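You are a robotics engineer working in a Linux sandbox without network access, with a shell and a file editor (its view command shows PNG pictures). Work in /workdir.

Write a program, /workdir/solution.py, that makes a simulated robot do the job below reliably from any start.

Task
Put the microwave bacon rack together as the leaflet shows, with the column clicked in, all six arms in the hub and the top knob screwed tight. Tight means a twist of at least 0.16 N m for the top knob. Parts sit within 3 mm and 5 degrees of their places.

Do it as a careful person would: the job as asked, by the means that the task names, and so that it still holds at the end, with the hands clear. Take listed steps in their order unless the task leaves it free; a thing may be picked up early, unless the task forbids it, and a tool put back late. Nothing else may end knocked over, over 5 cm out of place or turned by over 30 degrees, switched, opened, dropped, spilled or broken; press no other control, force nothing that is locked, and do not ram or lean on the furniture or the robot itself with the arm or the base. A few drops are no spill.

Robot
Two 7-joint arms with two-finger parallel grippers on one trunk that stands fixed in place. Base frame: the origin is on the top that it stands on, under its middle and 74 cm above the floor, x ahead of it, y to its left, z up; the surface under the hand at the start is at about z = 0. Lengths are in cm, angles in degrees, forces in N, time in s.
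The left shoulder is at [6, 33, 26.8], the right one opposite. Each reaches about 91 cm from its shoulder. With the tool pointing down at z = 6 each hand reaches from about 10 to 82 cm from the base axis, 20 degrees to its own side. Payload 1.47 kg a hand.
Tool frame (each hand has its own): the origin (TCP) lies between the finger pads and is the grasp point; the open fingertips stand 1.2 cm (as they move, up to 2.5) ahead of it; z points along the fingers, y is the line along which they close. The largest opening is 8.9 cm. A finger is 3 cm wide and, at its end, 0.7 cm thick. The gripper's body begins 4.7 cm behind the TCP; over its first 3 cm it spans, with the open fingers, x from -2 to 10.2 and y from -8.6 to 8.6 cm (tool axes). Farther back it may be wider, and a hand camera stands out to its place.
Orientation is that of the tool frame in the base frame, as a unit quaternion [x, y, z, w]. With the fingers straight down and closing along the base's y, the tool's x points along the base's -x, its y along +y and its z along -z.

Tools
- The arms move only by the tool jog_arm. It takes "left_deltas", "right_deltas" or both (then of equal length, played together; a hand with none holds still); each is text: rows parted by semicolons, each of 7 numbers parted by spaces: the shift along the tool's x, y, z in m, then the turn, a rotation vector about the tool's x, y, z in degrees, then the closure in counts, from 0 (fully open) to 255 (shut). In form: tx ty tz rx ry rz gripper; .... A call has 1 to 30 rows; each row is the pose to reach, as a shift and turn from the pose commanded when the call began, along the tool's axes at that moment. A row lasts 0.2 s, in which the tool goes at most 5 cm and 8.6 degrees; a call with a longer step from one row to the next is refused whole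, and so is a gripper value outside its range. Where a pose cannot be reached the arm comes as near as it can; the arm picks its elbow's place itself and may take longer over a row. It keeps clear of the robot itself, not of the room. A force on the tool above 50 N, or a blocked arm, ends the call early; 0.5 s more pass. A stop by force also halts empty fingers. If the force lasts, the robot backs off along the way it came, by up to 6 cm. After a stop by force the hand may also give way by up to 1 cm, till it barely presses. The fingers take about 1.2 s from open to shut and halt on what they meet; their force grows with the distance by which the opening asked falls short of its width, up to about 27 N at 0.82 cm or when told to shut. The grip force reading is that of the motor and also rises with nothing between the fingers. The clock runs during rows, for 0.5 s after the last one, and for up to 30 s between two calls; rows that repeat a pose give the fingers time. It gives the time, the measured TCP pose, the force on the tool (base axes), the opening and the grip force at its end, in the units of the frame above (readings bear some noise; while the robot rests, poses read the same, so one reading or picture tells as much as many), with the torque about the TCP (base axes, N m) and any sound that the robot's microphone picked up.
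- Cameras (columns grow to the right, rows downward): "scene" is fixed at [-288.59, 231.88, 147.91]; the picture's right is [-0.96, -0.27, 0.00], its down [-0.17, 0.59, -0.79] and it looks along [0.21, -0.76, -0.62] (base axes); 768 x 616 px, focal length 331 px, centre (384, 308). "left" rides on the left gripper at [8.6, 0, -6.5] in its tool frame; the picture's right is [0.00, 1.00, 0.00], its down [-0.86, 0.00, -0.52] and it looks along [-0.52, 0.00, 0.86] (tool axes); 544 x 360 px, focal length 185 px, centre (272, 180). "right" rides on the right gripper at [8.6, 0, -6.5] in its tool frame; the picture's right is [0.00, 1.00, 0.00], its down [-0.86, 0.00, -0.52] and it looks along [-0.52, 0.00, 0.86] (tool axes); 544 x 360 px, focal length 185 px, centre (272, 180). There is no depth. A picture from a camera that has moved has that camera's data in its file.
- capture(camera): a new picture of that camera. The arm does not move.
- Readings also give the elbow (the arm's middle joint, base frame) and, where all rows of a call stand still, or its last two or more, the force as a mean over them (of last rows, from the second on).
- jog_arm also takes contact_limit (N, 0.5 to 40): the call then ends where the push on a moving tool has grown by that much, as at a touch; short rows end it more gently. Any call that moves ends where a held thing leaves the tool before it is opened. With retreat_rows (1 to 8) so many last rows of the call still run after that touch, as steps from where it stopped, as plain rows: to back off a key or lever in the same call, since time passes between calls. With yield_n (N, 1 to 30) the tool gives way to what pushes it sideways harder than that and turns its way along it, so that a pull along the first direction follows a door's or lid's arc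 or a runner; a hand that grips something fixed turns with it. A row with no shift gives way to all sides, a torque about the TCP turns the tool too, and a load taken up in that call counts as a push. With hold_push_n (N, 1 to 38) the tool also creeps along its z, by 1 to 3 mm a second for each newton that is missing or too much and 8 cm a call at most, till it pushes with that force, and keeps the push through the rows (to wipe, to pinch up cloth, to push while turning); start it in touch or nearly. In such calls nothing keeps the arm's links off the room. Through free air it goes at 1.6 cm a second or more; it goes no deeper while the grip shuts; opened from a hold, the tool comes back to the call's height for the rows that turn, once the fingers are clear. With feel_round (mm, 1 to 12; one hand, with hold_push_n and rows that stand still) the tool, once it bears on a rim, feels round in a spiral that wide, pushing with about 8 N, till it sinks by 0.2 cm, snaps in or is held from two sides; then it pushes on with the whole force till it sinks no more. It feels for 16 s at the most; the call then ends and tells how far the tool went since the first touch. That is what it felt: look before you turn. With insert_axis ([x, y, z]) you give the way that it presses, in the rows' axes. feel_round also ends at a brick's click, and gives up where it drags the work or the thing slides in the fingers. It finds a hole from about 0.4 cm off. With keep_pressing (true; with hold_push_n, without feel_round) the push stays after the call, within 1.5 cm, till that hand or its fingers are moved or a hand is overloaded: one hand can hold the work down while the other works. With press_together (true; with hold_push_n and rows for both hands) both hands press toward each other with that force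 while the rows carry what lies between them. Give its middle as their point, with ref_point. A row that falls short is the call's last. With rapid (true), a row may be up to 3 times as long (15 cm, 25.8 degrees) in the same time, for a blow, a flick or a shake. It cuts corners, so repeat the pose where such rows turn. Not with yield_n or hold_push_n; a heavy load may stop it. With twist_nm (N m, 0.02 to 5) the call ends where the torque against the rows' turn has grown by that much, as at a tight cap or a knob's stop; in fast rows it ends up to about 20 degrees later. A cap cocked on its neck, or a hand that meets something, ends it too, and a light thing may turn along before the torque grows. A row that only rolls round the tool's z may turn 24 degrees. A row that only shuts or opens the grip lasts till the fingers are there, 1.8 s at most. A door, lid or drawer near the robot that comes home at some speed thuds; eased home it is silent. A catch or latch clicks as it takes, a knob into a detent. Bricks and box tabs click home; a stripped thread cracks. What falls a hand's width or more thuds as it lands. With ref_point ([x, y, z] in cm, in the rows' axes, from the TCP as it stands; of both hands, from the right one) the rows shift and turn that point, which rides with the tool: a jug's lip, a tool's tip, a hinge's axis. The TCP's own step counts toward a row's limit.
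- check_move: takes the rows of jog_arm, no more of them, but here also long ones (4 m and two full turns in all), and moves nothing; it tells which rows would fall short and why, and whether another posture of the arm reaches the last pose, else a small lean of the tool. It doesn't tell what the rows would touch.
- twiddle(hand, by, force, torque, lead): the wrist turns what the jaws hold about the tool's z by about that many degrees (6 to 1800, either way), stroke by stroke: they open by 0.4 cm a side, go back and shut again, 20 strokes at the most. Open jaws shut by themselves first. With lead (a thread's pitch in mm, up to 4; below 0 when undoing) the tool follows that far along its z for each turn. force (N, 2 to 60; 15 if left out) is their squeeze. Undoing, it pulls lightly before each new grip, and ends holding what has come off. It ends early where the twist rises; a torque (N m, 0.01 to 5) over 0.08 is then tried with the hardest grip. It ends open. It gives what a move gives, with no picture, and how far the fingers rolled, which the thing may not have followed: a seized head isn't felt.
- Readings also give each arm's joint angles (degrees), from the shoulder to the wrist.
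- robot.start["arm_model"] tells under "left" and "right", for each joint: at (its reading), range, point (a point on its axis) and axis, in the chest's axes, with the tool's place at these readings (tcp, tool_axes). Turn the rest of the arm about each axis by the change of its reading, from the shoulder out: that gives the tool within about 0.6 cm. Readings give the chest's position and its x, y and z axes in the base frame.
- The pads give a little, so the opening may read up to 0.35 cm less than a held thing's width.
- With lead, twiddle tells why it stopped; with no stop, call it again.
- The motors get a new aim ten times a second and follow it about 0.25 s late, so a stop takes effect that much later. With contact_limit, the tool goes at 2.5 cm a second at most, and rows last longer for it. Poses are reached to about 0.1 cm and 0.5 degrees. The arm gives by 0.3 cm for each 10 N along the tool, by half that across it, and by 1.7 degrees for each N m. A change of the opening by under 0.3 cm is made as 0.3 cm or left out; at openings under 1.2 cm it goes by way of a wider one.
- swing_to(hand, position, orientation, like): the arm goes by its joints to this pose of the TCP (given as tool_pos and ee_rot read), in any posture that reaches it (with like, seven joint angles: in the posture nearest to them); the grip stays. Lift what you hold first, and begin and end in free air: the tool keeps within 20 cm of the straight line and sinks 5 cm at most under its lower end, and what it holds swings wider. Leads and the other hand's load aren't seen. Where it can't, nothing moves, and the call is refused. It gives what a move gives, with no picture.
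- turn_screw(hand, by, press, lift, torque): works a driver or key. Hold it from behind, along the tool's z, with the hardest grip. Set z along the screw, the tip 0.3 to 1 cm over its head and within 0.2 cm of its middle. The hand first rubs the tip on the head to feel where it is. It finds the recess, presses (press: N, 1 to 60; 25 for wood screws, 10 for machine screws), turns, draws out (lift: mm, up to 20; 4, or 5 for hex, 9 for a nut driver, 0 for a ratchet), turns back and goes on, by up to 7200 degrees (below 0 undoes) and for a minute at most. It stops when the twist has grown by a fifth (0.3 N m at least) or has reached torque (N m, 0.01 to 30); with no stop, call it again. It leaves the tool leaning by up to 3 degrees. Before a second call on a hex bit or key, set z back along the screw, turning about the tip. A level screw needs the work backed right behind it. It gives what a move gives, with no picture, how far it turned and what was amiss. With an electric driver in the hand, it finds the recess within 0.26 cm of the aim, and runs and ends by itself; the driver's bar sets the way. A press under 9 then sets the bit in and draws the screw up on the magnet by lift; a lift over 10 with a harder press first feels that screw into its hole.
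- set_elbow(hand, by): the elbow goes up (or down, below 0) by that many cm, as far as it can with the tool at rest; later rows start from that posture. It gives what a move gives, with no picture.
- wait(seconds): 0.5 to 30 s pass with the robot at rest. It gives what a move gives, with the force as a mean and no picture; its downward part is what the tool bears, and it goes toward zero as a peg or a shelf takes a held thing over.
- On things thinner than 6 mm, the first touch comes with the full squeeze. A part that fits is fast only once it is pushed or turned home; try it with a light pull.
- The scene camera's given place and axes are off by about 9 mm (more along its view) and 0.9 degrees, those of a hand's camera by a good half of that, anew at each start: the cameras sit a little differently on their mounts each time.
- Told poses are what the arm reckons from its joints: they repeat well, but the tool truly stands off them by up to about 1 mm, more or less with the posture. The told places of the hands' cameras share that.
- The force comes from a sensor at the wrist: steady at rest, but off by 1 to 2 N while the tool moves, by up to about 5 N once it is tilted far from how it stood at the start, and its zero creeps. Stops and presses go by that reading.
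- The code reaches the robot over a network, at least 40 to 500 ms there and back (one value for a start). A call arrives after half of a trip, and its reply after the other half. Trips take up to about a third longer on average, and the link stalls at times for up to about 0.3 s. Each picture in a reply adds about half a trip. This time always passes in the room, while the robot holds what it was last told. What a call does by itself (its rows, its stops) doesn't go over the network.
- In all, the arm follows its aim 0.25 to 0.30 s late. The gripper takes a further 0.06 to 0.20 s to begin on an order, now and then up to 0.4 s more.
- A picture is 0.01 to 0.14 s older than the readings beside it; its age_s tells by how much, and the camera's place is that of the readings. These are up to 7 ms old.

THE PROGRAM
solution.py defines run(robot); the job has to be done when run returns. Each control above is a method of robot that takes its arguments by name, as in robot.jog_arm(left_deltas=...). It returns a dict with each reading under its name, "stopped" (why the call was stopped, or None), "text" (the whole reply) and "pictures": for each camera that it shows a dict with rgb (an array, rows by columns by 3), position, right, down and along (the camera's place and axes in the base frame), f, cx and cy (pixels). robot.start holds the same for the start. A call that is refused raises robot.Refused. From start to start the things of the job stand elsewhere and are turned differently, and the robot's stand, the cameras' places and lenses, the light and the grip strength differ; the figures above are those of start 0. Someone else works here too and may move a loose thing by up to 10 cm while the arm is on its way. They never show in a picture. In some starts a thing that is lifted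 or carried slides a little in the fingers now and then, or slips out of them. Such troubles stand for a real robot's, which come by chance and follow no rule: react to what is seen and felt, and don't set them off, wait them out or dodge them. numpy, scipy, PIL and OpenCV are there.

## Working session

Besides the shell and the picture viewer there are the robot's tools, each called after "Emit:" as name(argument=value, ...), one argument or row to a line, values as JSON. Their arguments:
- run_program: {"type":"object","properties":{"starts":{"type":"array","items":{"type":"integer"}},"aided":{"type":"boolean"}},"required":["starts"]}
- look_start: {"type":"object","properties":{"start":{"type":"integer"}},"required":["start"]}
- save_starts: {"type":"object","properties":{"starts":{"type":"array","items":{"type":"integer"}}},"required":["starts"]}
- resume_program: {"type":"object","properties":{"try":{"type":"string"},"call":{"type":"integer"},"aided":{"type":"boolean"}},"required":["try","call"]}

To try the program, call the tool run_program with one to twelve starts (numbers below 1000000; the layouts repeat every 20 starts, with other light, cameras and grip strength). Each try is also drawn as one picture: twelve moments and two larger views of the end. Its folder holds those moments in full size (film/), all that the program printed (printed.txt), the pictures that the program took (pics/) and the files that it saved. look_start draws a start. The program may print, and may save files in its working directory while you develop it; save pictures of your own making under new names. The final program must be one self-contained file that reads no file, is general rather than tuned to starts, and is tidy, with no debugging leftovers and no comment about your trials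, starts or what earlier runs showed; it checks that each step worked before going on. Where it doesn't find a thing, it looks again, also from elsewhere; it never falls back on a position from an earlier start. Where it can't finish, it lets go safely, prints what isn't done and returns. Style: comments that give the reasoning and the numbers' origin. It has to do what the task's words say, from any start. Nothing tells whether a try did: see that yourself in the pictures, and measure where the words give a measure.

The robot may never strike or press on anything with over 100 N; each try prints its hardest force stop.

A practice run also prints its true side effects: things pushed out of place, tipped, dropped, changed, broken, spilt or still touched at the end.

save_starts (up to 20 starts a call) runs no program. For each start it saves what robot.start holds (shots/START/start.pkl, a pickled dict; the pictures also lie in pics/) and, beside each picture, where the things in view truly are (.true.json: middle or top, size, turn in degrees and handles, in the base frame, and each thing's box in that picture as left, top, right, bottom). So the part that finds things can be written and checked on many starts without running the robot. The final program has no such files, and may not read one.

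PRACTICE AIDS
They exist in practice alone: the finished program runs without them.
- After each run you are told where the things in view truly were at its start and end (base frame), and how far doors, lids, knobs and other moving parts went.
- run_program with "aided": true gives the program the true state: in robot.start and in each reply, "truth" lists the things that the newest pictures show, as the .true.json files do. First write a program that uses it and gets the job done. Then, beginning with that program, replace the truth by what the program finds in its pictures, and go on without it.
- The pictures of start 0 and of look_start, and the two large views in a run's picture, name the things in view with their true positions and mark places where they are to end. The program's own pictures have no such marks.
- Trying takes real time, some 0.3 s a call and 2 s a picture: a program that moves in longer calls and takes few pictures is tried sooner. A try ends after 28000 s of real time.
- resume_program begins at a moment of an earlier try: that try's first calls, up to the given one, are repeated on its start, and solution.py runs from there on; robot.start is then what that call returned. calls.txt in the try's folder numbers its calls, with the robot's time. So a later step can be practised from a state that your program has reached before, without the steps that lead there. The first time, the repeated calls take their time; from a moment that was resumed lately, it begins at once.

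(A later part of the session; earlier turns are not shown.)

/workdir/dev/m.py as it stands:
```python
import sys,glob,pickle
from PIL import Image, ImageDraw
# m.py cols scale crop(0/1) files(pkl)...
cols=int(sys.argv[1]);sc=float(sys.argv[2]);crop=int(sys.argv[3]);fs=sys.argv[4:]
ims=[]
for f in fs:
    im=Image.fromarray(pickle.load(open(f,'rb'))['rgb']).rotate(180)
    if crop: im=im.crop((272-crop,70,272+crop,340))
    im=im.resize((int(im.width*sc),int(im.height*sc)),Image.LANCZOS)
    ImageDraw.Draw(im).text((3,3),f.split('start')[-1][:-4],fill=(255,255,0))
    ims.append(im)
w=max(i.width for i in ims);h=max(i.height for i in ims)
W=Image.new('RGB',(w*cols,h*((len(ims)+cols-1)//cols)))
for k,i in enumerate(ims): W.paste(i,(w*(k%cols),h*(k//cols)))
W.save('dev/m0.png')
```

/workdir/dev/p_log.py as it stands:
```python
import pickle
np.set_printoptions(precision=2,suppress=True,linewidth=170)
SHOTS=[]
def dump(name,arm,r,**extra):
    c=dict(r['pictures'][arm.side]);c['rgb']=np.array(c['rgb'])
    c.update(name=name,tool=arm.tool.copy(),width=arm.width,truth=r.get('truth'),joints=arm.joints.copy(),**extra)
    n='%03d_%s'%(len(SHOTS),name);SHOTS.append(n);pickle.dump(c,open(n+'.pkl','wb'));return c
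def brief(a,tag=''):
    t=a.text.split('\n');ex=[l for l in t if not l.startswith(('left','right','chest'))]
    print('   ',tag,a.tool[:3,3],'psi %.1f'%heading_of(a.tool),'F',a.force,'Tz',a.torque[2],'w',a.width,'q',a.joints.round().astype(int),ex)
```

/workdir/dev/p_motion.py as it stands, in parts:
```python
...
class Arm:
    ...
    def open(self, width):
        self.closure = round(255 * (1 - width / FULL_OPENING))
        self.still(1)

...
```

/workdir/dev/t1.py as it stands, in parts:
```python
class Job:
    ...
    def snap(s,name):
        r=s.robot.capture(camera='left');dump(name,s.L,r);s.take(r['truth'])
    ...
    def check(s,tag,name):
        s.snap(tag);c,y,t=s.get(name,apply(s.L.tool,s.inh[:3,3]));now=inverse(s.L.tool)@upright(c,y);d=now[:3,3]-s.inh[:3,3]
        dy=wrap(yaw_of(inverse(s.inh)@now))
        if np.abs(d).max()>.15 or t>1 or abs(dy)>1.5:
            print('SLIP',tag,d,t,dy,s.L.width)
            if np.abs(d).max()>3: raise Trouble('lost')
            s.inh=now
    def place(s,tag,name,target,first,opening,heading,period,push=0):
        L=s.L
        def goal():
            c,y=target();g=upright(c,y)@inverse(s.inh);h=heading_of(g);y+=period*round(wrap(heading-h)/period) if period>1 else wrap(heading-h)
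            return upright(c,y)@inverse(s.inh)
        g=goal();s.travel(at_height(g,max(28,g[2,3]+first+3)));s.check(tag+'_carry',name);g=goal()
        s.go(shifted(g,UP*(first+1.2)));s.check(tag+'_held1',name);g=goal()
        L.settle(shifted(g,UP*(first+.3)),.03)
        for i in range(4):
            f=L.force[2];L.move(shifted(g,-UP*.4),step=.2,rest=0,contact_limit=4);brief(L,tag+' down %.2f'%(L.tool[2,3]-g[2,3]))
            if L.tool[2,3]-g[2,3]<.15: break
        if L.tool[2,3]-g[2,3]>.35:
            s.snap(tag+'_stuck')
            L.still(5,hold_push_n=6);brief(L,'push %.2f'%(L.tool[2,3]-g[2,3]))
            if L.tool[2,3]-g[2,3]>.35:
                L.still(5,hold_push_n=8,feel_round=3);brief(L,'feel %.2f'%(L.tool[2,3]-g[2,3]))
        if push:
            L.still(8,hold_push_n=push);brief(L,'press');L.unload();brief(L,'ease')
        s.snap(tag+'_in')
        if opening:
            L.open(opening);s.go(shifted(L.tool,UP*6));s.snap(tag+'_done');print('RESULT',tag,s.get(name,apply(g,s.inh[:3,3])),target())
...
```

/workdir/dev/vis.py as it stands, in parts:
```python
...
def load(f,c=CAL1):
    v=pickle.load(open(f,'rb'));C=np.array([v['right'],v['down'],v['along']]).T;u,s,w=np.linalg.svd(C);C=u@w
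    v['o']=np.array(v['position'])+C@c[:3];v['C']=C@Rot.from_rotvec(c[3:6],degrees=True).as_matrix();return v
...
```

Emit:
run_program(
  starts=[17,9],
  aided=true,
)

```text
start 17: the program ran to its end; ended at 565 s after 389 calls; force stops 0; side effects: none; picture: runs/019_start17/film.png
truly, at the start (base frame, cm): drip dish middle [22.8, 13.5, 1.5], turned 78.0 degrees; round grate middle [30.1, 47.8, 1.6], turned -86.0 degrees; rack hub middle [25.5, 33.4, 2.2], turned -86.0 degrees; rack arm middle [37.2, -25.4, 2.1], turned -84.0 degrees; rack arm middle [33.3, -25.8, 2.1], turned -84.0 degrees; rack arm middle [29.3, -26.3, 2.1], turned -84.0 degrees; rack arm middle [25.3, -26.7, 2.1], turned -84.0 degrees; rack arm middle [21.3, -27.1, 2.1], turned -84.0 degrees; splatter shield middle [25.8, -12.2, 2.5], turned -84.0 degrees; rack column middle [36.1, 33.5, 10.4], turned -86.0 degrees; bacon rack leaflet middle [56.1, 14.9, 13.3], turned -93.0 degrees; second bacon rack tray middle [26.3, -16.8, 1.0], turned -84.0 degrees
truly, at the end (base frame, cm): drip dish middle [22.9, 13.5, 1.5], turned 78.0 degrees; round grate middle [23.0, 13.4, 2.0], turned -162.0 degrees; rack hub middle [22.9, 13.5, 15.8], turned -163.0 degrees; rack arm middle [18.2, 12.0, 16.0], turned -163.0 degrees; rack arm middle [27.7, 14.8, 16.0], turned 17.0 degrees; rack arm middle [21.8, 8.7, 16.0], turned -103.0 degrees; rack arm middle [24.1, 18.3, 16.0], turned 77.0 degrees; rack arm middle [26.5, 10.1, 16.0], turned -43.0 degrees; rack arm middle [19.3, 16.8, 16.0], turned 137.0 degrees; splatter shield middle [22.9, 13.4, 17.6], turned -67.0 degrees; top knob middle [22.9, 13.5, 21.1], turned 167.0 degrees; bacon rack leaflet middle [56.1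, 14.9, 13.3], turned -93.0 degrees; first bacon rack tray middle [26.8, 42.3, 1.3], turned -86.0 degrees; second bacon rack tray middle [26.3, -16.8, 1.0], turned -84.0 degrees
0. ] Tz 0.02 w 3.19 q [  77  -48  -22  151  -17   76 -132] ['clock: 449.2']
    stroke 2 t0 0.02 dz -0.10 turned 252 [22.86 13.48 23.72] psi -19.2 F [-0.8  4.5 12. ] Tz 0.02 w 3.15 q [  74  -48  -20  152  -15   75 -134] ['clock: 467.4']
    stroke 3 t0 -0.01 dz -0.14 turned 251 [22.86 13.47 23.65] psi -19.2 F [0.2 2.7 9.7] Tz 0.02 w 3.15 q [  74  -48  -20  152  -15   74 -135] ['clock: 483.2']
    stroke 4 t0 -0.03 dz -0.08 turned 251 [22.81 13.48 23.64] psi -19.6 F [ 0.2  3.4 11.3] Tz 0.02 w 3.19 q [  73  -48  -19  152  -14   74 -136] ['clock: 501.7']
    stroke 5 t0 0.02 dz -0.10 turned 251 [22.84 13.44 23.43] psi -19.1 F [-1.   4.7 11.7] Tz 0.02 w 3.15 q [  71  -47  -18  152  -13   74 -136] ['clock: 520.6']
    stroke 6 t0 -0.03 dz -0.08 turned 251 [22.87 13.46 23.39] psi -19.0 F [-3.9  5.3 13.2] Tz 0.01 w 3.15 q [  71  -47  -18  152  -13   73 -136] ['clock: 541.3']
    stroke 7 t0 -0.01 dz -0.04 turned 54 [22.9  13.49 23.34] psi -146.2 F [-0.2  0.   0.7] Tz -0.06 w 3.19 q [ 12 -51  29 151  23  77  60] ['clock: 554.0', 'stopped in row 7 (left hand): the torque grew by the amount asked; the commanded pose is now the measured one']
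    tighten [22.92 13.46 23.34] psi -150.0 F [-4.5  5.3 15. ] Tz 0.1 w 3.19 q [ 13 -51  28 151  22  77  57] ['clock: 555.1']
    tighten [22.92 13.46 23.34] psi -154.1 F [-4.   4.3 12.7] Tz 0.16 w 3.19 q [ 14 -50  28 152  21  76  53] ['clock: 556.2']
    tighten [22.92 13.45 23.34] psi -158.0 F [-4.   5.  13.4] Tz 0.2 w 3.19 q [ 15 -50  27 152  21  76  50] ['clock: 557.3']
    tighten [22.93 13.45 23.34] psi -161.8 F [-4.7  4.8 13. ] Tz 0.24 w 3.19 q [ 16 -50  26 152  20  76  47] ['clock: 558.5']
    tighten [22.93 13.44 23.34] psi -165.6 F [-4.9  5.  12.6] Tz 0.25 w 3.19 q [ 17 -49  26 152  19  76  44] ['clock: 559.6']
    tighten [22.94 13.44 23.33] psi -169.8 F [-4.6  4.6 12.6] Tz 0.29 w 3.19 q [ 18 -49  25 152  19  75  40] ['clock: 560.7']
[('drip dish', [22.9, 13.5, 1.5], 78.0, 0), ('round grate', [23.0, 13.4, 2.0], -162.0, 0), ('rack hub', [22.9, 13.5, 15.8], -163.0, 0), ('rack arm', [18.2, 12.0, 16.0], -163.0, 3), ('rack arm', [27.7, 14.8, 16.0], 17.0, 3), ('rack arm', [21.8, 8.7, 16.0], -103.0, 3), ('rack arm', [24.1, 18.3, 16.0], 77.0, 3), ('rack arm', [26.5, 10.1, 16.0], -43.0, 3), ('rack arm', [19.3, 16.8, 16.0], 137.0, 3), ('splatter shield', [22.9, 13.4, 17.6], -67.0, 0), ('rack column', [22.9, 13.5, 10.8], -162.0, 0), ('top knob', [22.9, 13.5, 21.1], 167.0, 0), ('bacon rack leaflet', [56.1, 14.9, 13.3], -93.0, 0)]

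start 9: the program ran to its end; ended at 561 s after 393 calls; force stops 0; side effects: none; picture: runs/019_start9/film.png
truly, at the start (base frame, cm): drip dish middle [28.2, 19.2, 1.5], turned 0.0 degrees; round grate middle [30.3, 52.0, 1.6], turned -91.0 degrees; rack hub middle [24.4, 38.1, 2.2], turned -91.0 degrees; rack arm middle [38.2, -20.9, 2.1], turned -94.0 degrees; rack arm middle [34.2, -20.6, 2.1], turned -94.0 degrees; rack arm middle [30.2, -20.4, 2.1], turned -94.0 degrees; rack arm middle [26.2, -20.2, 2.1], turned -94.0 degrees; splatter shield middle [29.1, -6.0, 2.5], turned -94.0 degrees; rack column middle [34.9, 37.2, 10.4], turned -91.0 degrees; bacon rack leaflet middle [55.3, 22.2, 13.3], turned -86.0 degrees; second bacon rack tray middle [28.8, -10.6, 1.0], turned -94.0 degrees; first bacon rack tray middle [26.6, 46.8, 1.3], turned -91.0 degrees
truly, at the end (base frame, cm): drip dish middle [28.3, 19.0, 1.5], turned -1.0 degrees; round grate middle [28.3, 19.0, 2.0], turned -152.0 degrees; rack hub middle [28.3, 19.1, 15.8], turned -124.0 degrees; rack arm middle [25.5, 15.0, 16.0], turned -124.0 degrees; rack arm middle [31.0, 23.2, 16.0], turned 56.0 degrees; rack arm middle [30.5, 14.6, 16.0], turned -64.0 degrees; rack arm middle [26.1, 23.5, 16.0], turned 116.0 degrees; rack arm middle [33.2, 18.7, 16.0], turned -4.0 degrees; rack arm middle [23.4, 19.4, 16.0], turned 176.0 degrees; splatter shield middle [28.3, 19.1, 17.6], turned -66.0 degrees; rack column middle [28.3, 19.0, 10.8], turned -121.0 degrees; top knob middle [28.3, 19.0, 21.1], turned 162.0 degrees; bacon rack leaflet middle [55.3, 22.2, 13.3], turned -86.0 degrees; first bacon rack tray middle [26.6, 46.8, 1.3], turned -91.0 degrees; second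 bacon rack tray middle [28.8, -10.6, 1.0], turned -94.0 degrees
F [-6.   0.6 13.6] Tz 0.0 w 3.2 q [  63  -48  -24  151  -18   76 -131] ['clock: 457.6']
    stroke 2 t0 -0.03 dz -0.14 turned 253 [28.2  19.03 23.68] psi -2.1 F [-6.   0.7 12.7] Tz 0.0 w 3.14 q [  62  -48  -24  151  -18   75 -132] ['clock: 471.9']
    stroke 3 t0 -0.03 dz -0.19 turned 252 [28.28 19.05 23.54] psi -1.9 F [-2.6  0.2 11.3] Tz 0.0 w 3.17 q [  60  -48  -22  152  -17   74 -133] ['clock: 486.4']
    stroke 4 t0 -0.04 dz -0.13 turned 252 [28.21 19.04 23.57] psi -1.8 F [-5.8  0.3 13. ] Tz 0.01 w 3.2 q [  60  -47  -22  151  -16   74 -133] ['clock: 504.4']
    stroke 5 t0 0.00 dz -0.14 turned 252 [28.25 19.03 23.42] psi -1.9 F [-5.4 -0.3 10.1] Tz 0.02 w 3.17 q [  59  -47  -22  152  -16   74 -134] ['clock: 519.9']
    stroke 6 t0 -0.02 dz -0.11 turned 252 [28.27 19.04 23.38] psi -1.8 F [-6.7  0.3 12.7] Tz 0.0 w 3.17 q [  59  -47  -22  152  -16   74 -134] ['clock: 538.4']
    stroke 7 t0 -0.02 dz 0.00 turned 57 [28.33 19.1  23.39] psi -131.3 F [-0.1  0.1  0.5] Tz -0.08 w 3.2 q [  1 -48  25 151  18  74  62] ['clock: 550.8', 'stopped in row 8 (left hand): the torque grew by the amount asked; the commanded pose is now the measured one']
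    tighten [28.4  19.07 23.38] psi -134.8 F [-6.6  3.3 14.2] Tz 0.14 w 3.2 q [  2 -48  24 151  18  74  59] ['clock: 551.8']
    tighten [28.4  19.06 23.38] psi -139.0 F [-5.9  3.5 13.2] Tz 0.16 w 3.2 q [  3 -48  23 152  17  74  56] ['clock: 552.9']
    tighten [28.41 19.06 23.39] psi -142.8 F [-6.4  3.3 13.1] Tz 0.21 w 3.2 q [  4 -47  23 152  17  74  53] ['clock: 554.0']
    tighten [28.39 19.05 23.38] psi -146.5 F [-3.   2.9 12. ] Tz 0.24 w 3.2 q [  5 -47  22 152  16  73  49] ['clock: 555.1']
    tighten [28.42 19.04 23.37] psi -150.7 F [-5.1  2.8 10.7] Tz 0.25 w 3.2 q [  6 -46  21 152  15  73  46] ['clock: 556.1']
    tighten [28.42 19.04 23.35] psi -154.5 F [-5.4  2.9 12.9] Tz 0.3 w 3.2 q [  7 -46  20 152  15  73  43] ['clock: 557.2']
[('drip dish', [28.3, 19.0, 1.5], -1.0, 0), ('round grate', [28.3, 19.0, 2.0], -152.0, 0), ('rack hub', [28.3, 19.1, 15.8], -124.0, 0), ('rack arm', [25.5, 15.0, 16.0], -124.0, 3), ('rack arm', [31.0, 23.2, 16.0], 56.0, 3), ('rack arm', [30.5, 14.6, 16.0], -64.0, 3), ('rack arm', [26.1, 23.5, 16.0], 116.0, 3), ('rack arm', [33.2, 18.7, 16.0], -4.0, 3), ('rack arm', [23.4, 19.4, 16.0], 176.0, 3), ('splatter shield', [28.3, 19.1, 17.6], -66.0, 0), ('rack column', [28.3, 19.0, 10.8], -121.0, 0), ('top knob', [28.3, 19.0, 21.1], 162.0, 0), ('bacon rack leaflet', [55.3, 22.2, 13.3], -86.0, 0)]
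```

```bash
cd /workdir; grep -E "SLIP|SHORT|MOVED|TROUBLE|feel|push|press|ease|stroke|tighten|knob|hub shut" runs/019_start*/printed.txt | sed 's/runs.019_start//; s/.printed.txt//' | cut -c1-230
```

```text
17:    press [22.93 13.16 16.79] psi 108.0 F [-3.9  4.5 23.8] Tz -0.01 w 1.41 q [ 48 -40   1 162   1  58 -23] ['clock: 104.9', 'heard: snap']
17:    ease [22.87 13.28 16.78] psi 108.0 F [-0.1  0.7  7.1] Tz 0.0 w 1.41 q [ 48 -41   1 162   1  58 -23] ['clock: 106.1']
17:    SHORT [22.85 13.35 22.78] [22.78 13.42 22.35] psi 108.0 F [ 0.1 -0.2  0. ] Tz 0.0 w 3.19 q [ 48 -44   1 154   1  70 -23] ['clock: 109.9']
17:    hub shut [25.81 33.43  5.44] psi -179.2 F [-0.4  0.2  0.4] Tz 0.0 w 2.79 q [ -1 -29   0 175   0  43   0] ['clock: 120.0']
17:SLIP arm1_carry [-0.08 -0.04  0.25] 3 0.017344404089215004 1.01
17:SLIP arm1_held1 [0.04 0.   0.03] 3 -0.00011462961606412136 1.01
17:SLIP arm2_held1 [ 0.07 -0.06  0.17] 3 -0.1077875478396777 1.01
17:    knob shut [18.5  39.97  4.45] psi -150.8 F [-0.3 -0.5  0.7] Tz -0.01 w 3.19 q [-27 -23  -2 173  -1  54   1] ['clock: 401.3']
17:    knob down -0.02 [23.27 12.96 24.43] psi 130.7 F [ 0.  -0.2  0.2] Tz -0.01 w 3.19 q [ 47 -20   2 133   0  91   0] ['clock: 414.2', "stopped in row 6 (left hand): the force on the tool changed by as much as was asked; the com
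17:RESULT knob (array([22.8, 13.5, 21.8]), -164.0, 0) (array([22.8, 13.5, 21.8]), 78.0)
17:    stroke 0 t0 0.01 dz -0.11 turned 253 [22.94 13.47 23.87] psi -19.1 F [-1.4  3.7 12.2] Tz 0.01 w 3.15 q [  80  -49  -24  151  -18   76 -131] ['clock: 433.3']
17:    stroke 1 t0 -0.03 dz -0.12 turned 252 [22.83 13.46 23.82] psi -19.0 F [ 0.2  3.2 10. ] Tz 0.02 w 3.19 q [  77  -48  -22  151  -17   76 -132] ['clock: 449.2']
17:    stroke 2 t0 0.02 dz -0.10 turned 252 [22.86 13.48 23.72] psi -19.2 F [-0.8  4.5 12. ] Tz 0.02 w 3.15 q [  74  -48  -20  152  -15   75 -134] ['clock: 467.4']
17:    stroke 3 t0 -0.01 dz -0.14 turned 251 [22.86 13.47 23.65] psi -19.2 F [0.2 2.7 9.7] Tz 0.02 w 3.15 q [  74  -48  -20  152  -15   74 -135] ['clock: 483.2']
17:    stroke 4 t0 -0.03 dz -0.08 turned 251 [22.81 13.48 23.64] psi -19.6 F [ 0.2  3.4 11.3] Tz 0.02 w 3.19 q [  73  -48  -19  152  -14   74 -136] ['clock: 501.7']
17:    stroke 5 t0 0.02 dz -0.10 turned 251 [22.84 13.44 23.43] psi -19.1 F [-1.   4.7 11.7] Tz 0.02 w 3.15 q [  71  -47  -18  152  -13   74 -136] ['clock: 520.6']
17:    stroke 6 t0 -0.03 dz -0.08 turned 251 [22.87 13.46 23.39] psi -19.0 F [-3.9  5.3 13.2] Tz 0.01 w 3.15 q [  71  -47  -18  152  -13   73 -136] ['clock: 541.3']
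17:    stroke 7 t0 -0.01 dz -0.04 turned 54 [22.9  13.49 23.34] psi -146.2 F [-0.2  0.   0.7] Tz -0.06 w 3.19 q [ 12 -51  29 151  23  77  60] ['clock: 554.0', 'stopped in row 7 (left hand): the torque grew by the amount asked; the
17:    tighten [22.92 13.46 23.34] psi -150.0 F [-4.5  5.3 15. ] Tz 0.1 w 3.19 q [ 13 -51  28 151  22  77  57] ['clock: 555.1']
17:    tighten [22.92 13.46 23.34] psi -154.1 F [-4.   4.3 12.7] Tz 0.16 w 3.19 q [ 14 -50  28 152  21  76  53] ['clock: 556.2']
17:    tighten [22.92 13.45 23.34] psi -158.0 F [-4.   5.  13.4] Tz 0.2 w 3.19 q [ 15 -50  27 152  21  76  50] ['clock: 557.3']
17:    tighten [22.93 13.45 23.34] psi -161.8 F [-4.7  4.8 13. ] Tz 0.24 w 3.19 q [ 16 -50  26 152  20  76  47] ['clock: 558.5']
17:    tighten [22.93 13.44 23.34] psi -165.6 F [-4.9  5.  12.6] Tz 0.25 w 3.19 q [ 17 -49  26 152  19  76  44] ['clock: 559.6']
17:    tighten [22.94 13.44 23.33] psi -169.8 F [-4.6  4.6 12.6] Tz 0.29 w 3.19 q [ 18 -49  25 152  19  75  40] ['clock: 560.7']
17:[('drip dish', [22.9, 13.5, 1.5], 78.0, 0), ('round grate', [23.0, 13.4, 2.0], -162.0, 0), ('rack hub', [22.9, 13.5, 15.8], -163.0, 0), ('rack arm', [18.2, 12.0, 16.0], -163.0, 3), ('rack arm', [27.7, 14.8, 16.0], 17.0, 3), ('r
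9:    press [28.42 19.07 16.61] psi 150.0 F [-5.6  1.7 23.8] Tz 0.03 w 1.41 q [ 31 -40   0 162   0  57   2] ['clock: 98.2', 'heard: snap']
9:    ease [28.26 19.14 16.6 ] psi 150.0 F [-2.2  1.5  8.4] Tz 0.02 w 1.41 q [ 31 -40   0 162   0  58   2] ['clock: 99.3']
9:    hub shut [24.74 38.16  5.43] psi -164.3 F [-0.1 -0.3  0.7] Tz -0.01 w 2.69 q [-15 -28  -1 174  -1  45   1] ['clock: 116.0']
9:    push 0.50 [28.5  19.11 19.53] psi 167.0 F [-3.   1.1  5.6] Tz 0.01 w 2.62 q [ 28 -31   1 150   4  72  14] ['clock: 139.8']
9:    feel 0.60 [28.02 19.09 19.63] psi 165.6 F [ 6.9 -1.2  6.5] Tz 0.0 w 2.69 q [ 28 -33   2 151   4  72  13] ['clock: 156.7', 'the left tool went since the first touch: [-0.49, -0.03, 0.06]']
9:    SHORT [28.21 19.05 25.61] [27.72 19.19 25.16] psi 166.3 F [-0.5 -0.2 -0.2] Tz -0.01 w 4.48 q [ 27 -35   2 143   4  82  14] ['clock: 160.8']
9:    knob shut [17.75 45.42  4.33] psi -133.4 F [-0.5 -0.5  0.7] Tz 0.0 w 3.2 q [-45 -24  -2 174  -1  47   0] ['clock: 412.6']
9:    knob down 0.03 [28.69 18.76 24.36] psi 148.3 F [-0.4 -1.1  0.5] Tz -0.06 w 3.2 q [ 32 -26   0 138   0  85   0] ['clock: 421.6', "stopped in row 5 (left hand): the force on the tool changed by as much as was asked; the comman
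9:RESULT knob (array([28.2, 19.1, 21.8]), -169.0, 0) (array([28.2, 19.1, 21.8]), -1.0)
9:    stroke 0 t0 -0.03 dz -0.14 turned 254 [28.23 19.04 23.86] psi -1.6 F [-6.4  0.  12.8] Tz 0.01 w 3.17 q [  65  -49  -26  151  -20   76 -130] ['clock: 439.8']
9:    stroke 1 t0 -0.01 dz -0.13 turned 253 [28.21 19.04 23.89] psi -1.6 F [-6.   0.6 13.6] Tz 0.0 w 3.2 q [  63  -48  -24  151  -18   76 -131] ['clock: 457.6']
9:    stroke 2 t0 -0.03 dz -0.14 turned 253 [28.2  19.03 23.68] psi -2.1 F [-6.   0.7 12.7] Tz 0.0 w 3.14 q [  62  -48  -24  151  -18   75 -132] ['clock: 471.9']
9:    stroke 3 t0 -0.03 dz -0.19 turned 252 [28.28 19.05 23.54] psi -1.9 F [-2.6  0.2 11.3] Tz 0.0 w 3.17 q [  60  -48  -22  152  -17   74 -133] ['clock: 486.4']
9:    stroke 4 t0 -0.04 dz -0.13 turned 252 [28.21 19.04 23.57] psi -1.8 F [-5.8  0.3 13. ] Tz 0.01 w 3.2 q [  60  -47  -22  151  -16   74 -133] ['clock: 504.4']
9:    stroke 5 t0 0.00 dz -0.14 turned 252 [28.25 19.03 23.42] psi -1.9 F [-5.4 -0.3 10.1] Tz 0.02 w 3.17 q [  59  -47  -22  152  -16   74 -134] ['clock: 519.9']
9:    stroke 6 t0 -0.02 dz -0.11 turned 252 [28.27 19.04 23.38] psi -1.8 F [-6.7  0.3 12.7] Tz 0.0 w 3.17 q [  59  -47  -22  152  -16   74 -134] ['clock: 538.4']
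9:    stroke 7 t0 -0.02 dz 0.00 turned 57 [28.33 19.1  23.39] psi -131.3 F [-0.1  0.1  0.5] Tz -0.08 w 3.2 q [  1 -48  25 151  18  74  62] ['clock: 550.8', 'stopped in row 8 (left hand): the torque grew by the amount asked; the co
9:    tighten [28.4  19.07 23.38] psi -134.8 F [-6.6  3.3 14.2] Tz 0.14 w 3.2 q [  2 -48  24 151  18  74  59] ['clock: 551.8']
9:    tighten [28.4  19.06 23.38] psi -139.0 F [-5.9  3.5 13.2] Tz 0.16 w 3.2 q [  3 -48  23 152  17  74  56] ['clock: 552.9']
9:    tighten [28.41 19.06 23.39] psi -142.8 F [-6.4  3.3 13.1] Tz 0.21 w 3.2 q [  4 -47  23 152  17  74  53] ['clock: 554.0']
9:    tighten [28.39 19.05 23.38] psi -146.5 F [-3.   2.9 12. ] Tz 0.24 w 3.2 q [  5 -47  22 152  16  73  49] ['clock: 555.1']
9:    tighten [28.42 19.04 23.37] psi -150.7 F [-5.1  2.8 10.7] Tz 0.25 w 3.2 q [  6 -46  21 152  15  73  46] ['clock: 556.1']
9:    tighten [28.42 19.04 23.35] psi -154.5 F [-5.4  2.9 12.9] Tz 0.3 w 3.2 q [  7 -46  20 152  15  73  43] ['clock: 557.2']
9:[('drip dish', [28.3, 19.0, 1.5], -1.0, 0), ('round grate', [28.3, 19.0, 2.0], -152.0, 0), ('rack hub', [28.3, 19.1, 15.8], -124.0, 0), ('rack arm', [25.5, 15.0, 16.0], -124.0, 3), ('rack arm', [31.0, 23.2, 16.0], 56.0, 3), ('ra
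```

```bash
cd /workdir; grep -E "hub" runs/019_start9/printed.txt | cut -c1-170 | head; python dev/m.py 6 1.6 95 runs/019_start9/*hub_[hcsid]*.pkl runs/019_start17/*knob_[hcsid]*.pkl | head -3; python - <<'EOF'
import pickle,glob
for f in sorted(glob.glob('runs/019_start9/*hub*.pkl')):
    v=pickle.load(open(f,'rb'));print(v['name'],v['tool'][:3,3],[(t['centre'],t['yaw'],t['tilt']) for t in v['truth'] if t['name'] in('rack hub','rack column')])
EOF
```

```text
    hub shut [24.74 38.16  5.43] psi -164.3 F [-0.1 -0.3  0.7] Tz -0.01 w 2.69 q [-15 -28  -1 174  -1  45   1] ['clock: 116.0']
    hub down 0.51 [28.49 19.14 19.54] psi 166.9 F [-1.8 -0.3  0.6] Tz 0.0 w 2.62 q [ 28 -31   1 150   4  72  14] ['clock: 134.3', "stopped in row 5 (left hand): the force
    hub down 0.51 [28.49 19.13 19.54] psi 166.9 F [-1.4 -0.2  0.6] Tz -0.01 w 2.62 q [ 28 -31   1 150   4  72  14] ['clock: 135.5', "stopped in row 2 (left hand): the for
    hub down 0.51 [28.49 19.13 19.54] psi 166.9 F [-1.3  0.   0.9] Tz 0.0 w 2.62 q [ 28 -31   1 150   4  72  14] ['clock: 136.6', "stopped in row 2 (left hand): the force
    hub down 0.51 [28.49 19.13 19.54] psi 166.9 F [-1.2  0.   0.8] Tz 0.0 w 2.62 q [ 28 -31   1 150   4  72  14] ['clock: 137.7', "stopped in row 2 (left hand): the force
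RESULT hub (array([28.2, 19.1, 15.8]), -121.0, 0) (array([28.2, 19.1, 15.8]), -1.0)
[('drip dish', [28.3, 19.0, 1.5], -1.0, 0), ('round grate', [28.3, 19.0, 2.0], -152.0, 0), ('rack hub', [28.3, 19.1, 15.8], -124.0, 0), ('rack arm', [25.5, 15.0, 16.0], -
hub_over [24.74 38.2  28.01] [([24.4, 38.1, 2.2], -91.0, 0), ([28.2, 19.2, 10.8], -120.0, 0)]
hub_hover [24.65 38.06 10.2 ] [([24.4, 38.1, 2.2], -91.0, 0), ([28.2, 19.2, 10.8], -120.0, 0)]
hub_held0 [24.74 38.16  5.43] [([24.4, 38.1, 2.2], -91.0, 0), ([28.2, 19.2, 10.8], -120.0, 0)]
hub_carry [28.51 19.06 28.82] [([28.2, 19.1, 25.6], -120.0, 0), ([28.2, 19.2, 10.8], -120.0, 0)]
hub_held1 [28.51 19.17 27.06] [([28.2, 19.3, 23.8], -120.0, 0), ([28.2, 19.2, 10.8], -120.0, 0)]
hub_stuck [28.49 19.13 19.54] [([28.3, 19.2, 15.8], -121.0, 1), ([28.2, 19.2, 10.8], -120.0, 0)]
hub_in [28.02 19.09 19.63] [([27.9, 19.1, 15.9], -122.0, 3), ([28.1, 19.1, 10.9], -121.0, 1)]
hub_done [27.72 19.19 25.16] [([28.2, 19.1, 15.8], -121.0, 0), ([28.2, 19.1, 10.8], -121.0, 0)]
```

View /workdir/dev/m0.png

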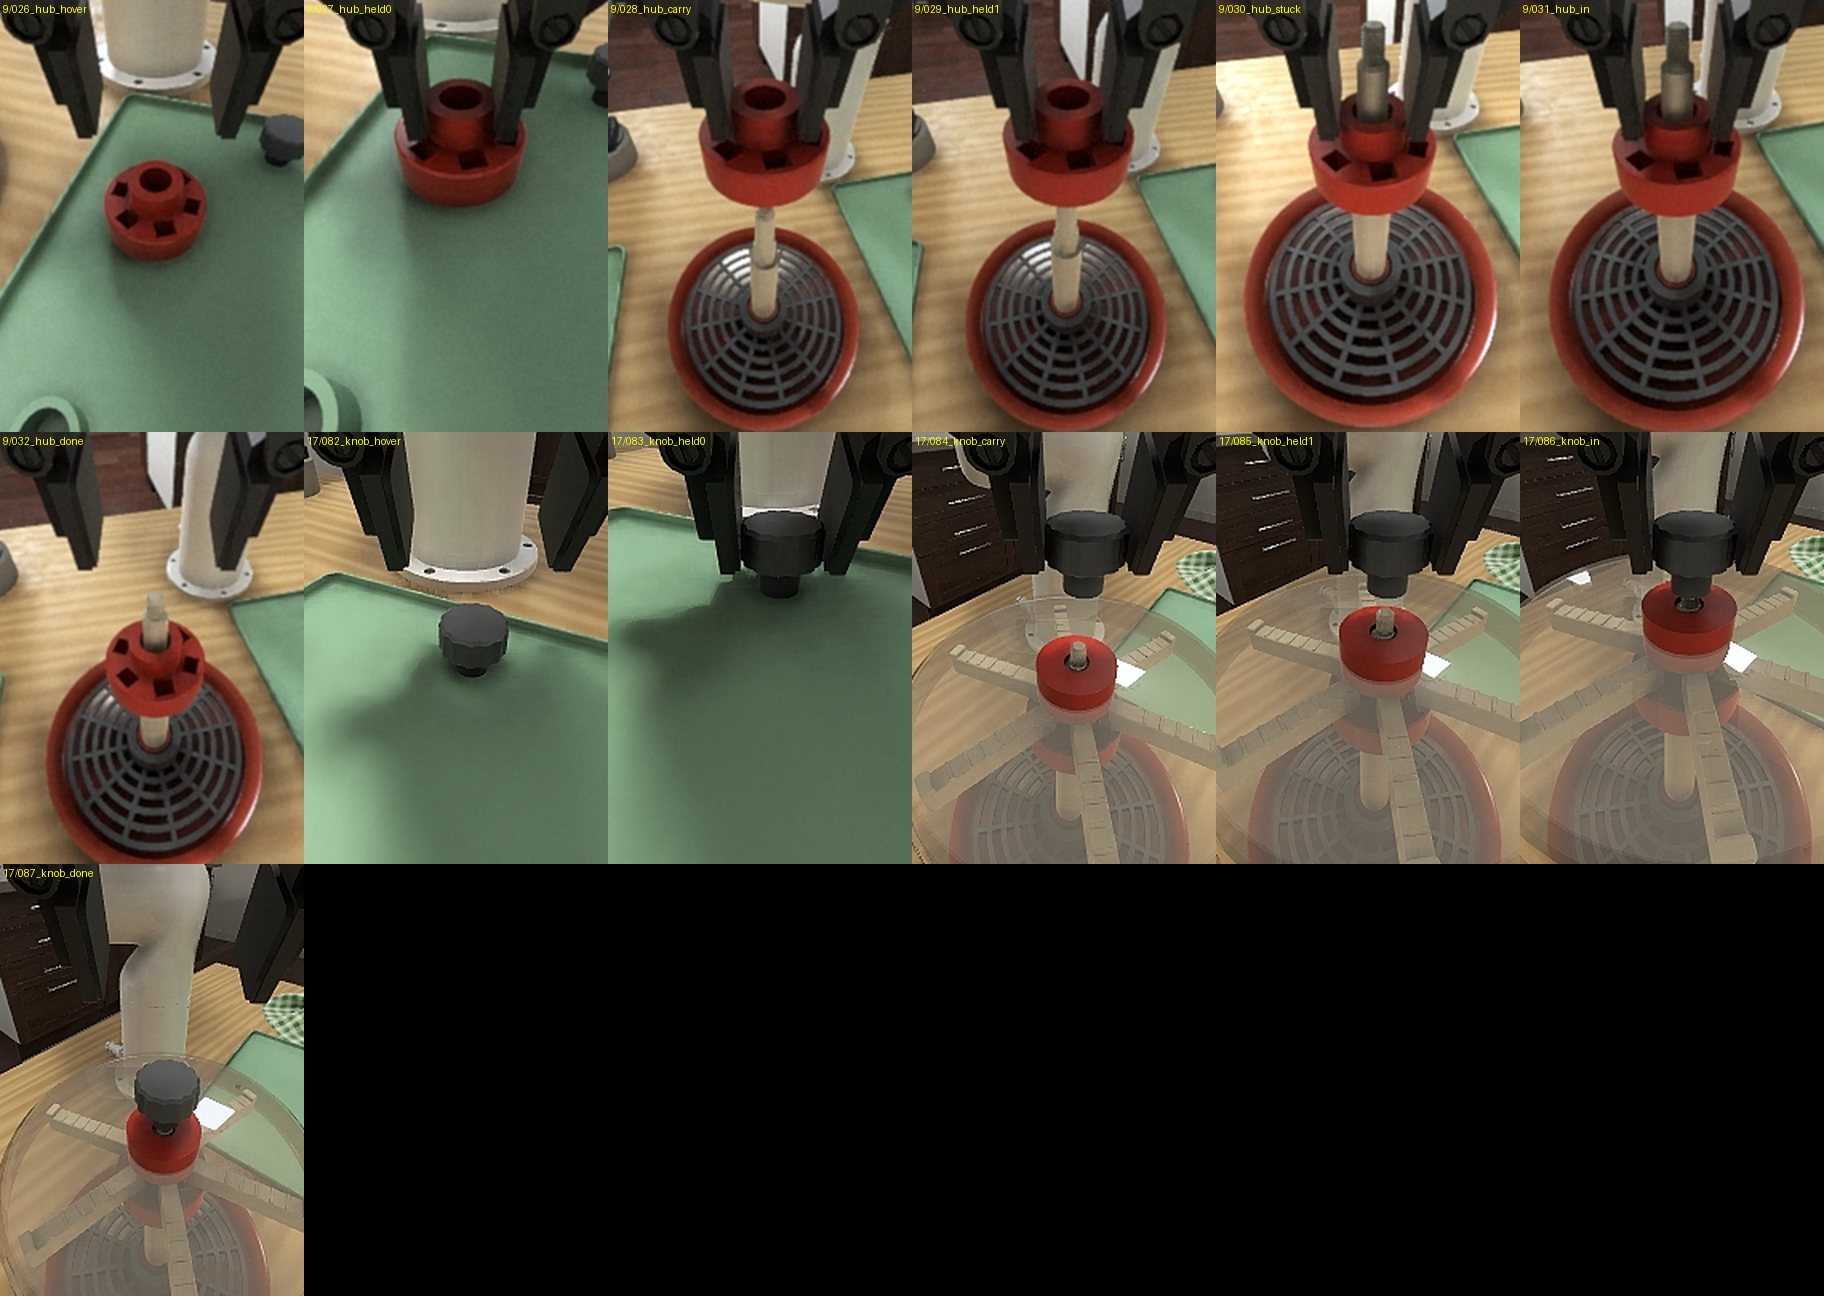

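```bash
cd /workdir; cat >> dev/p_log.py <<'EOF'
import builtins
def print(*a):
    with open('log.txt','a') as f: builtins.print(*a,file=f)
EOF
python - <<'EOF'
s=open('dev/t1.py').read()
s=s.replace("""            s.snap(tag+'_stuck')
""","""            s.check(tag+'_stuck',name);g=goal()
        if L.tool[2,3]-g[2,3]>.35:
""")
open('dev/t1.py','w').write(s)
EOF
cat dev/p_motion.py dev/p_log.py dev/t1.py > solution.py
```

```text
(no output)
```

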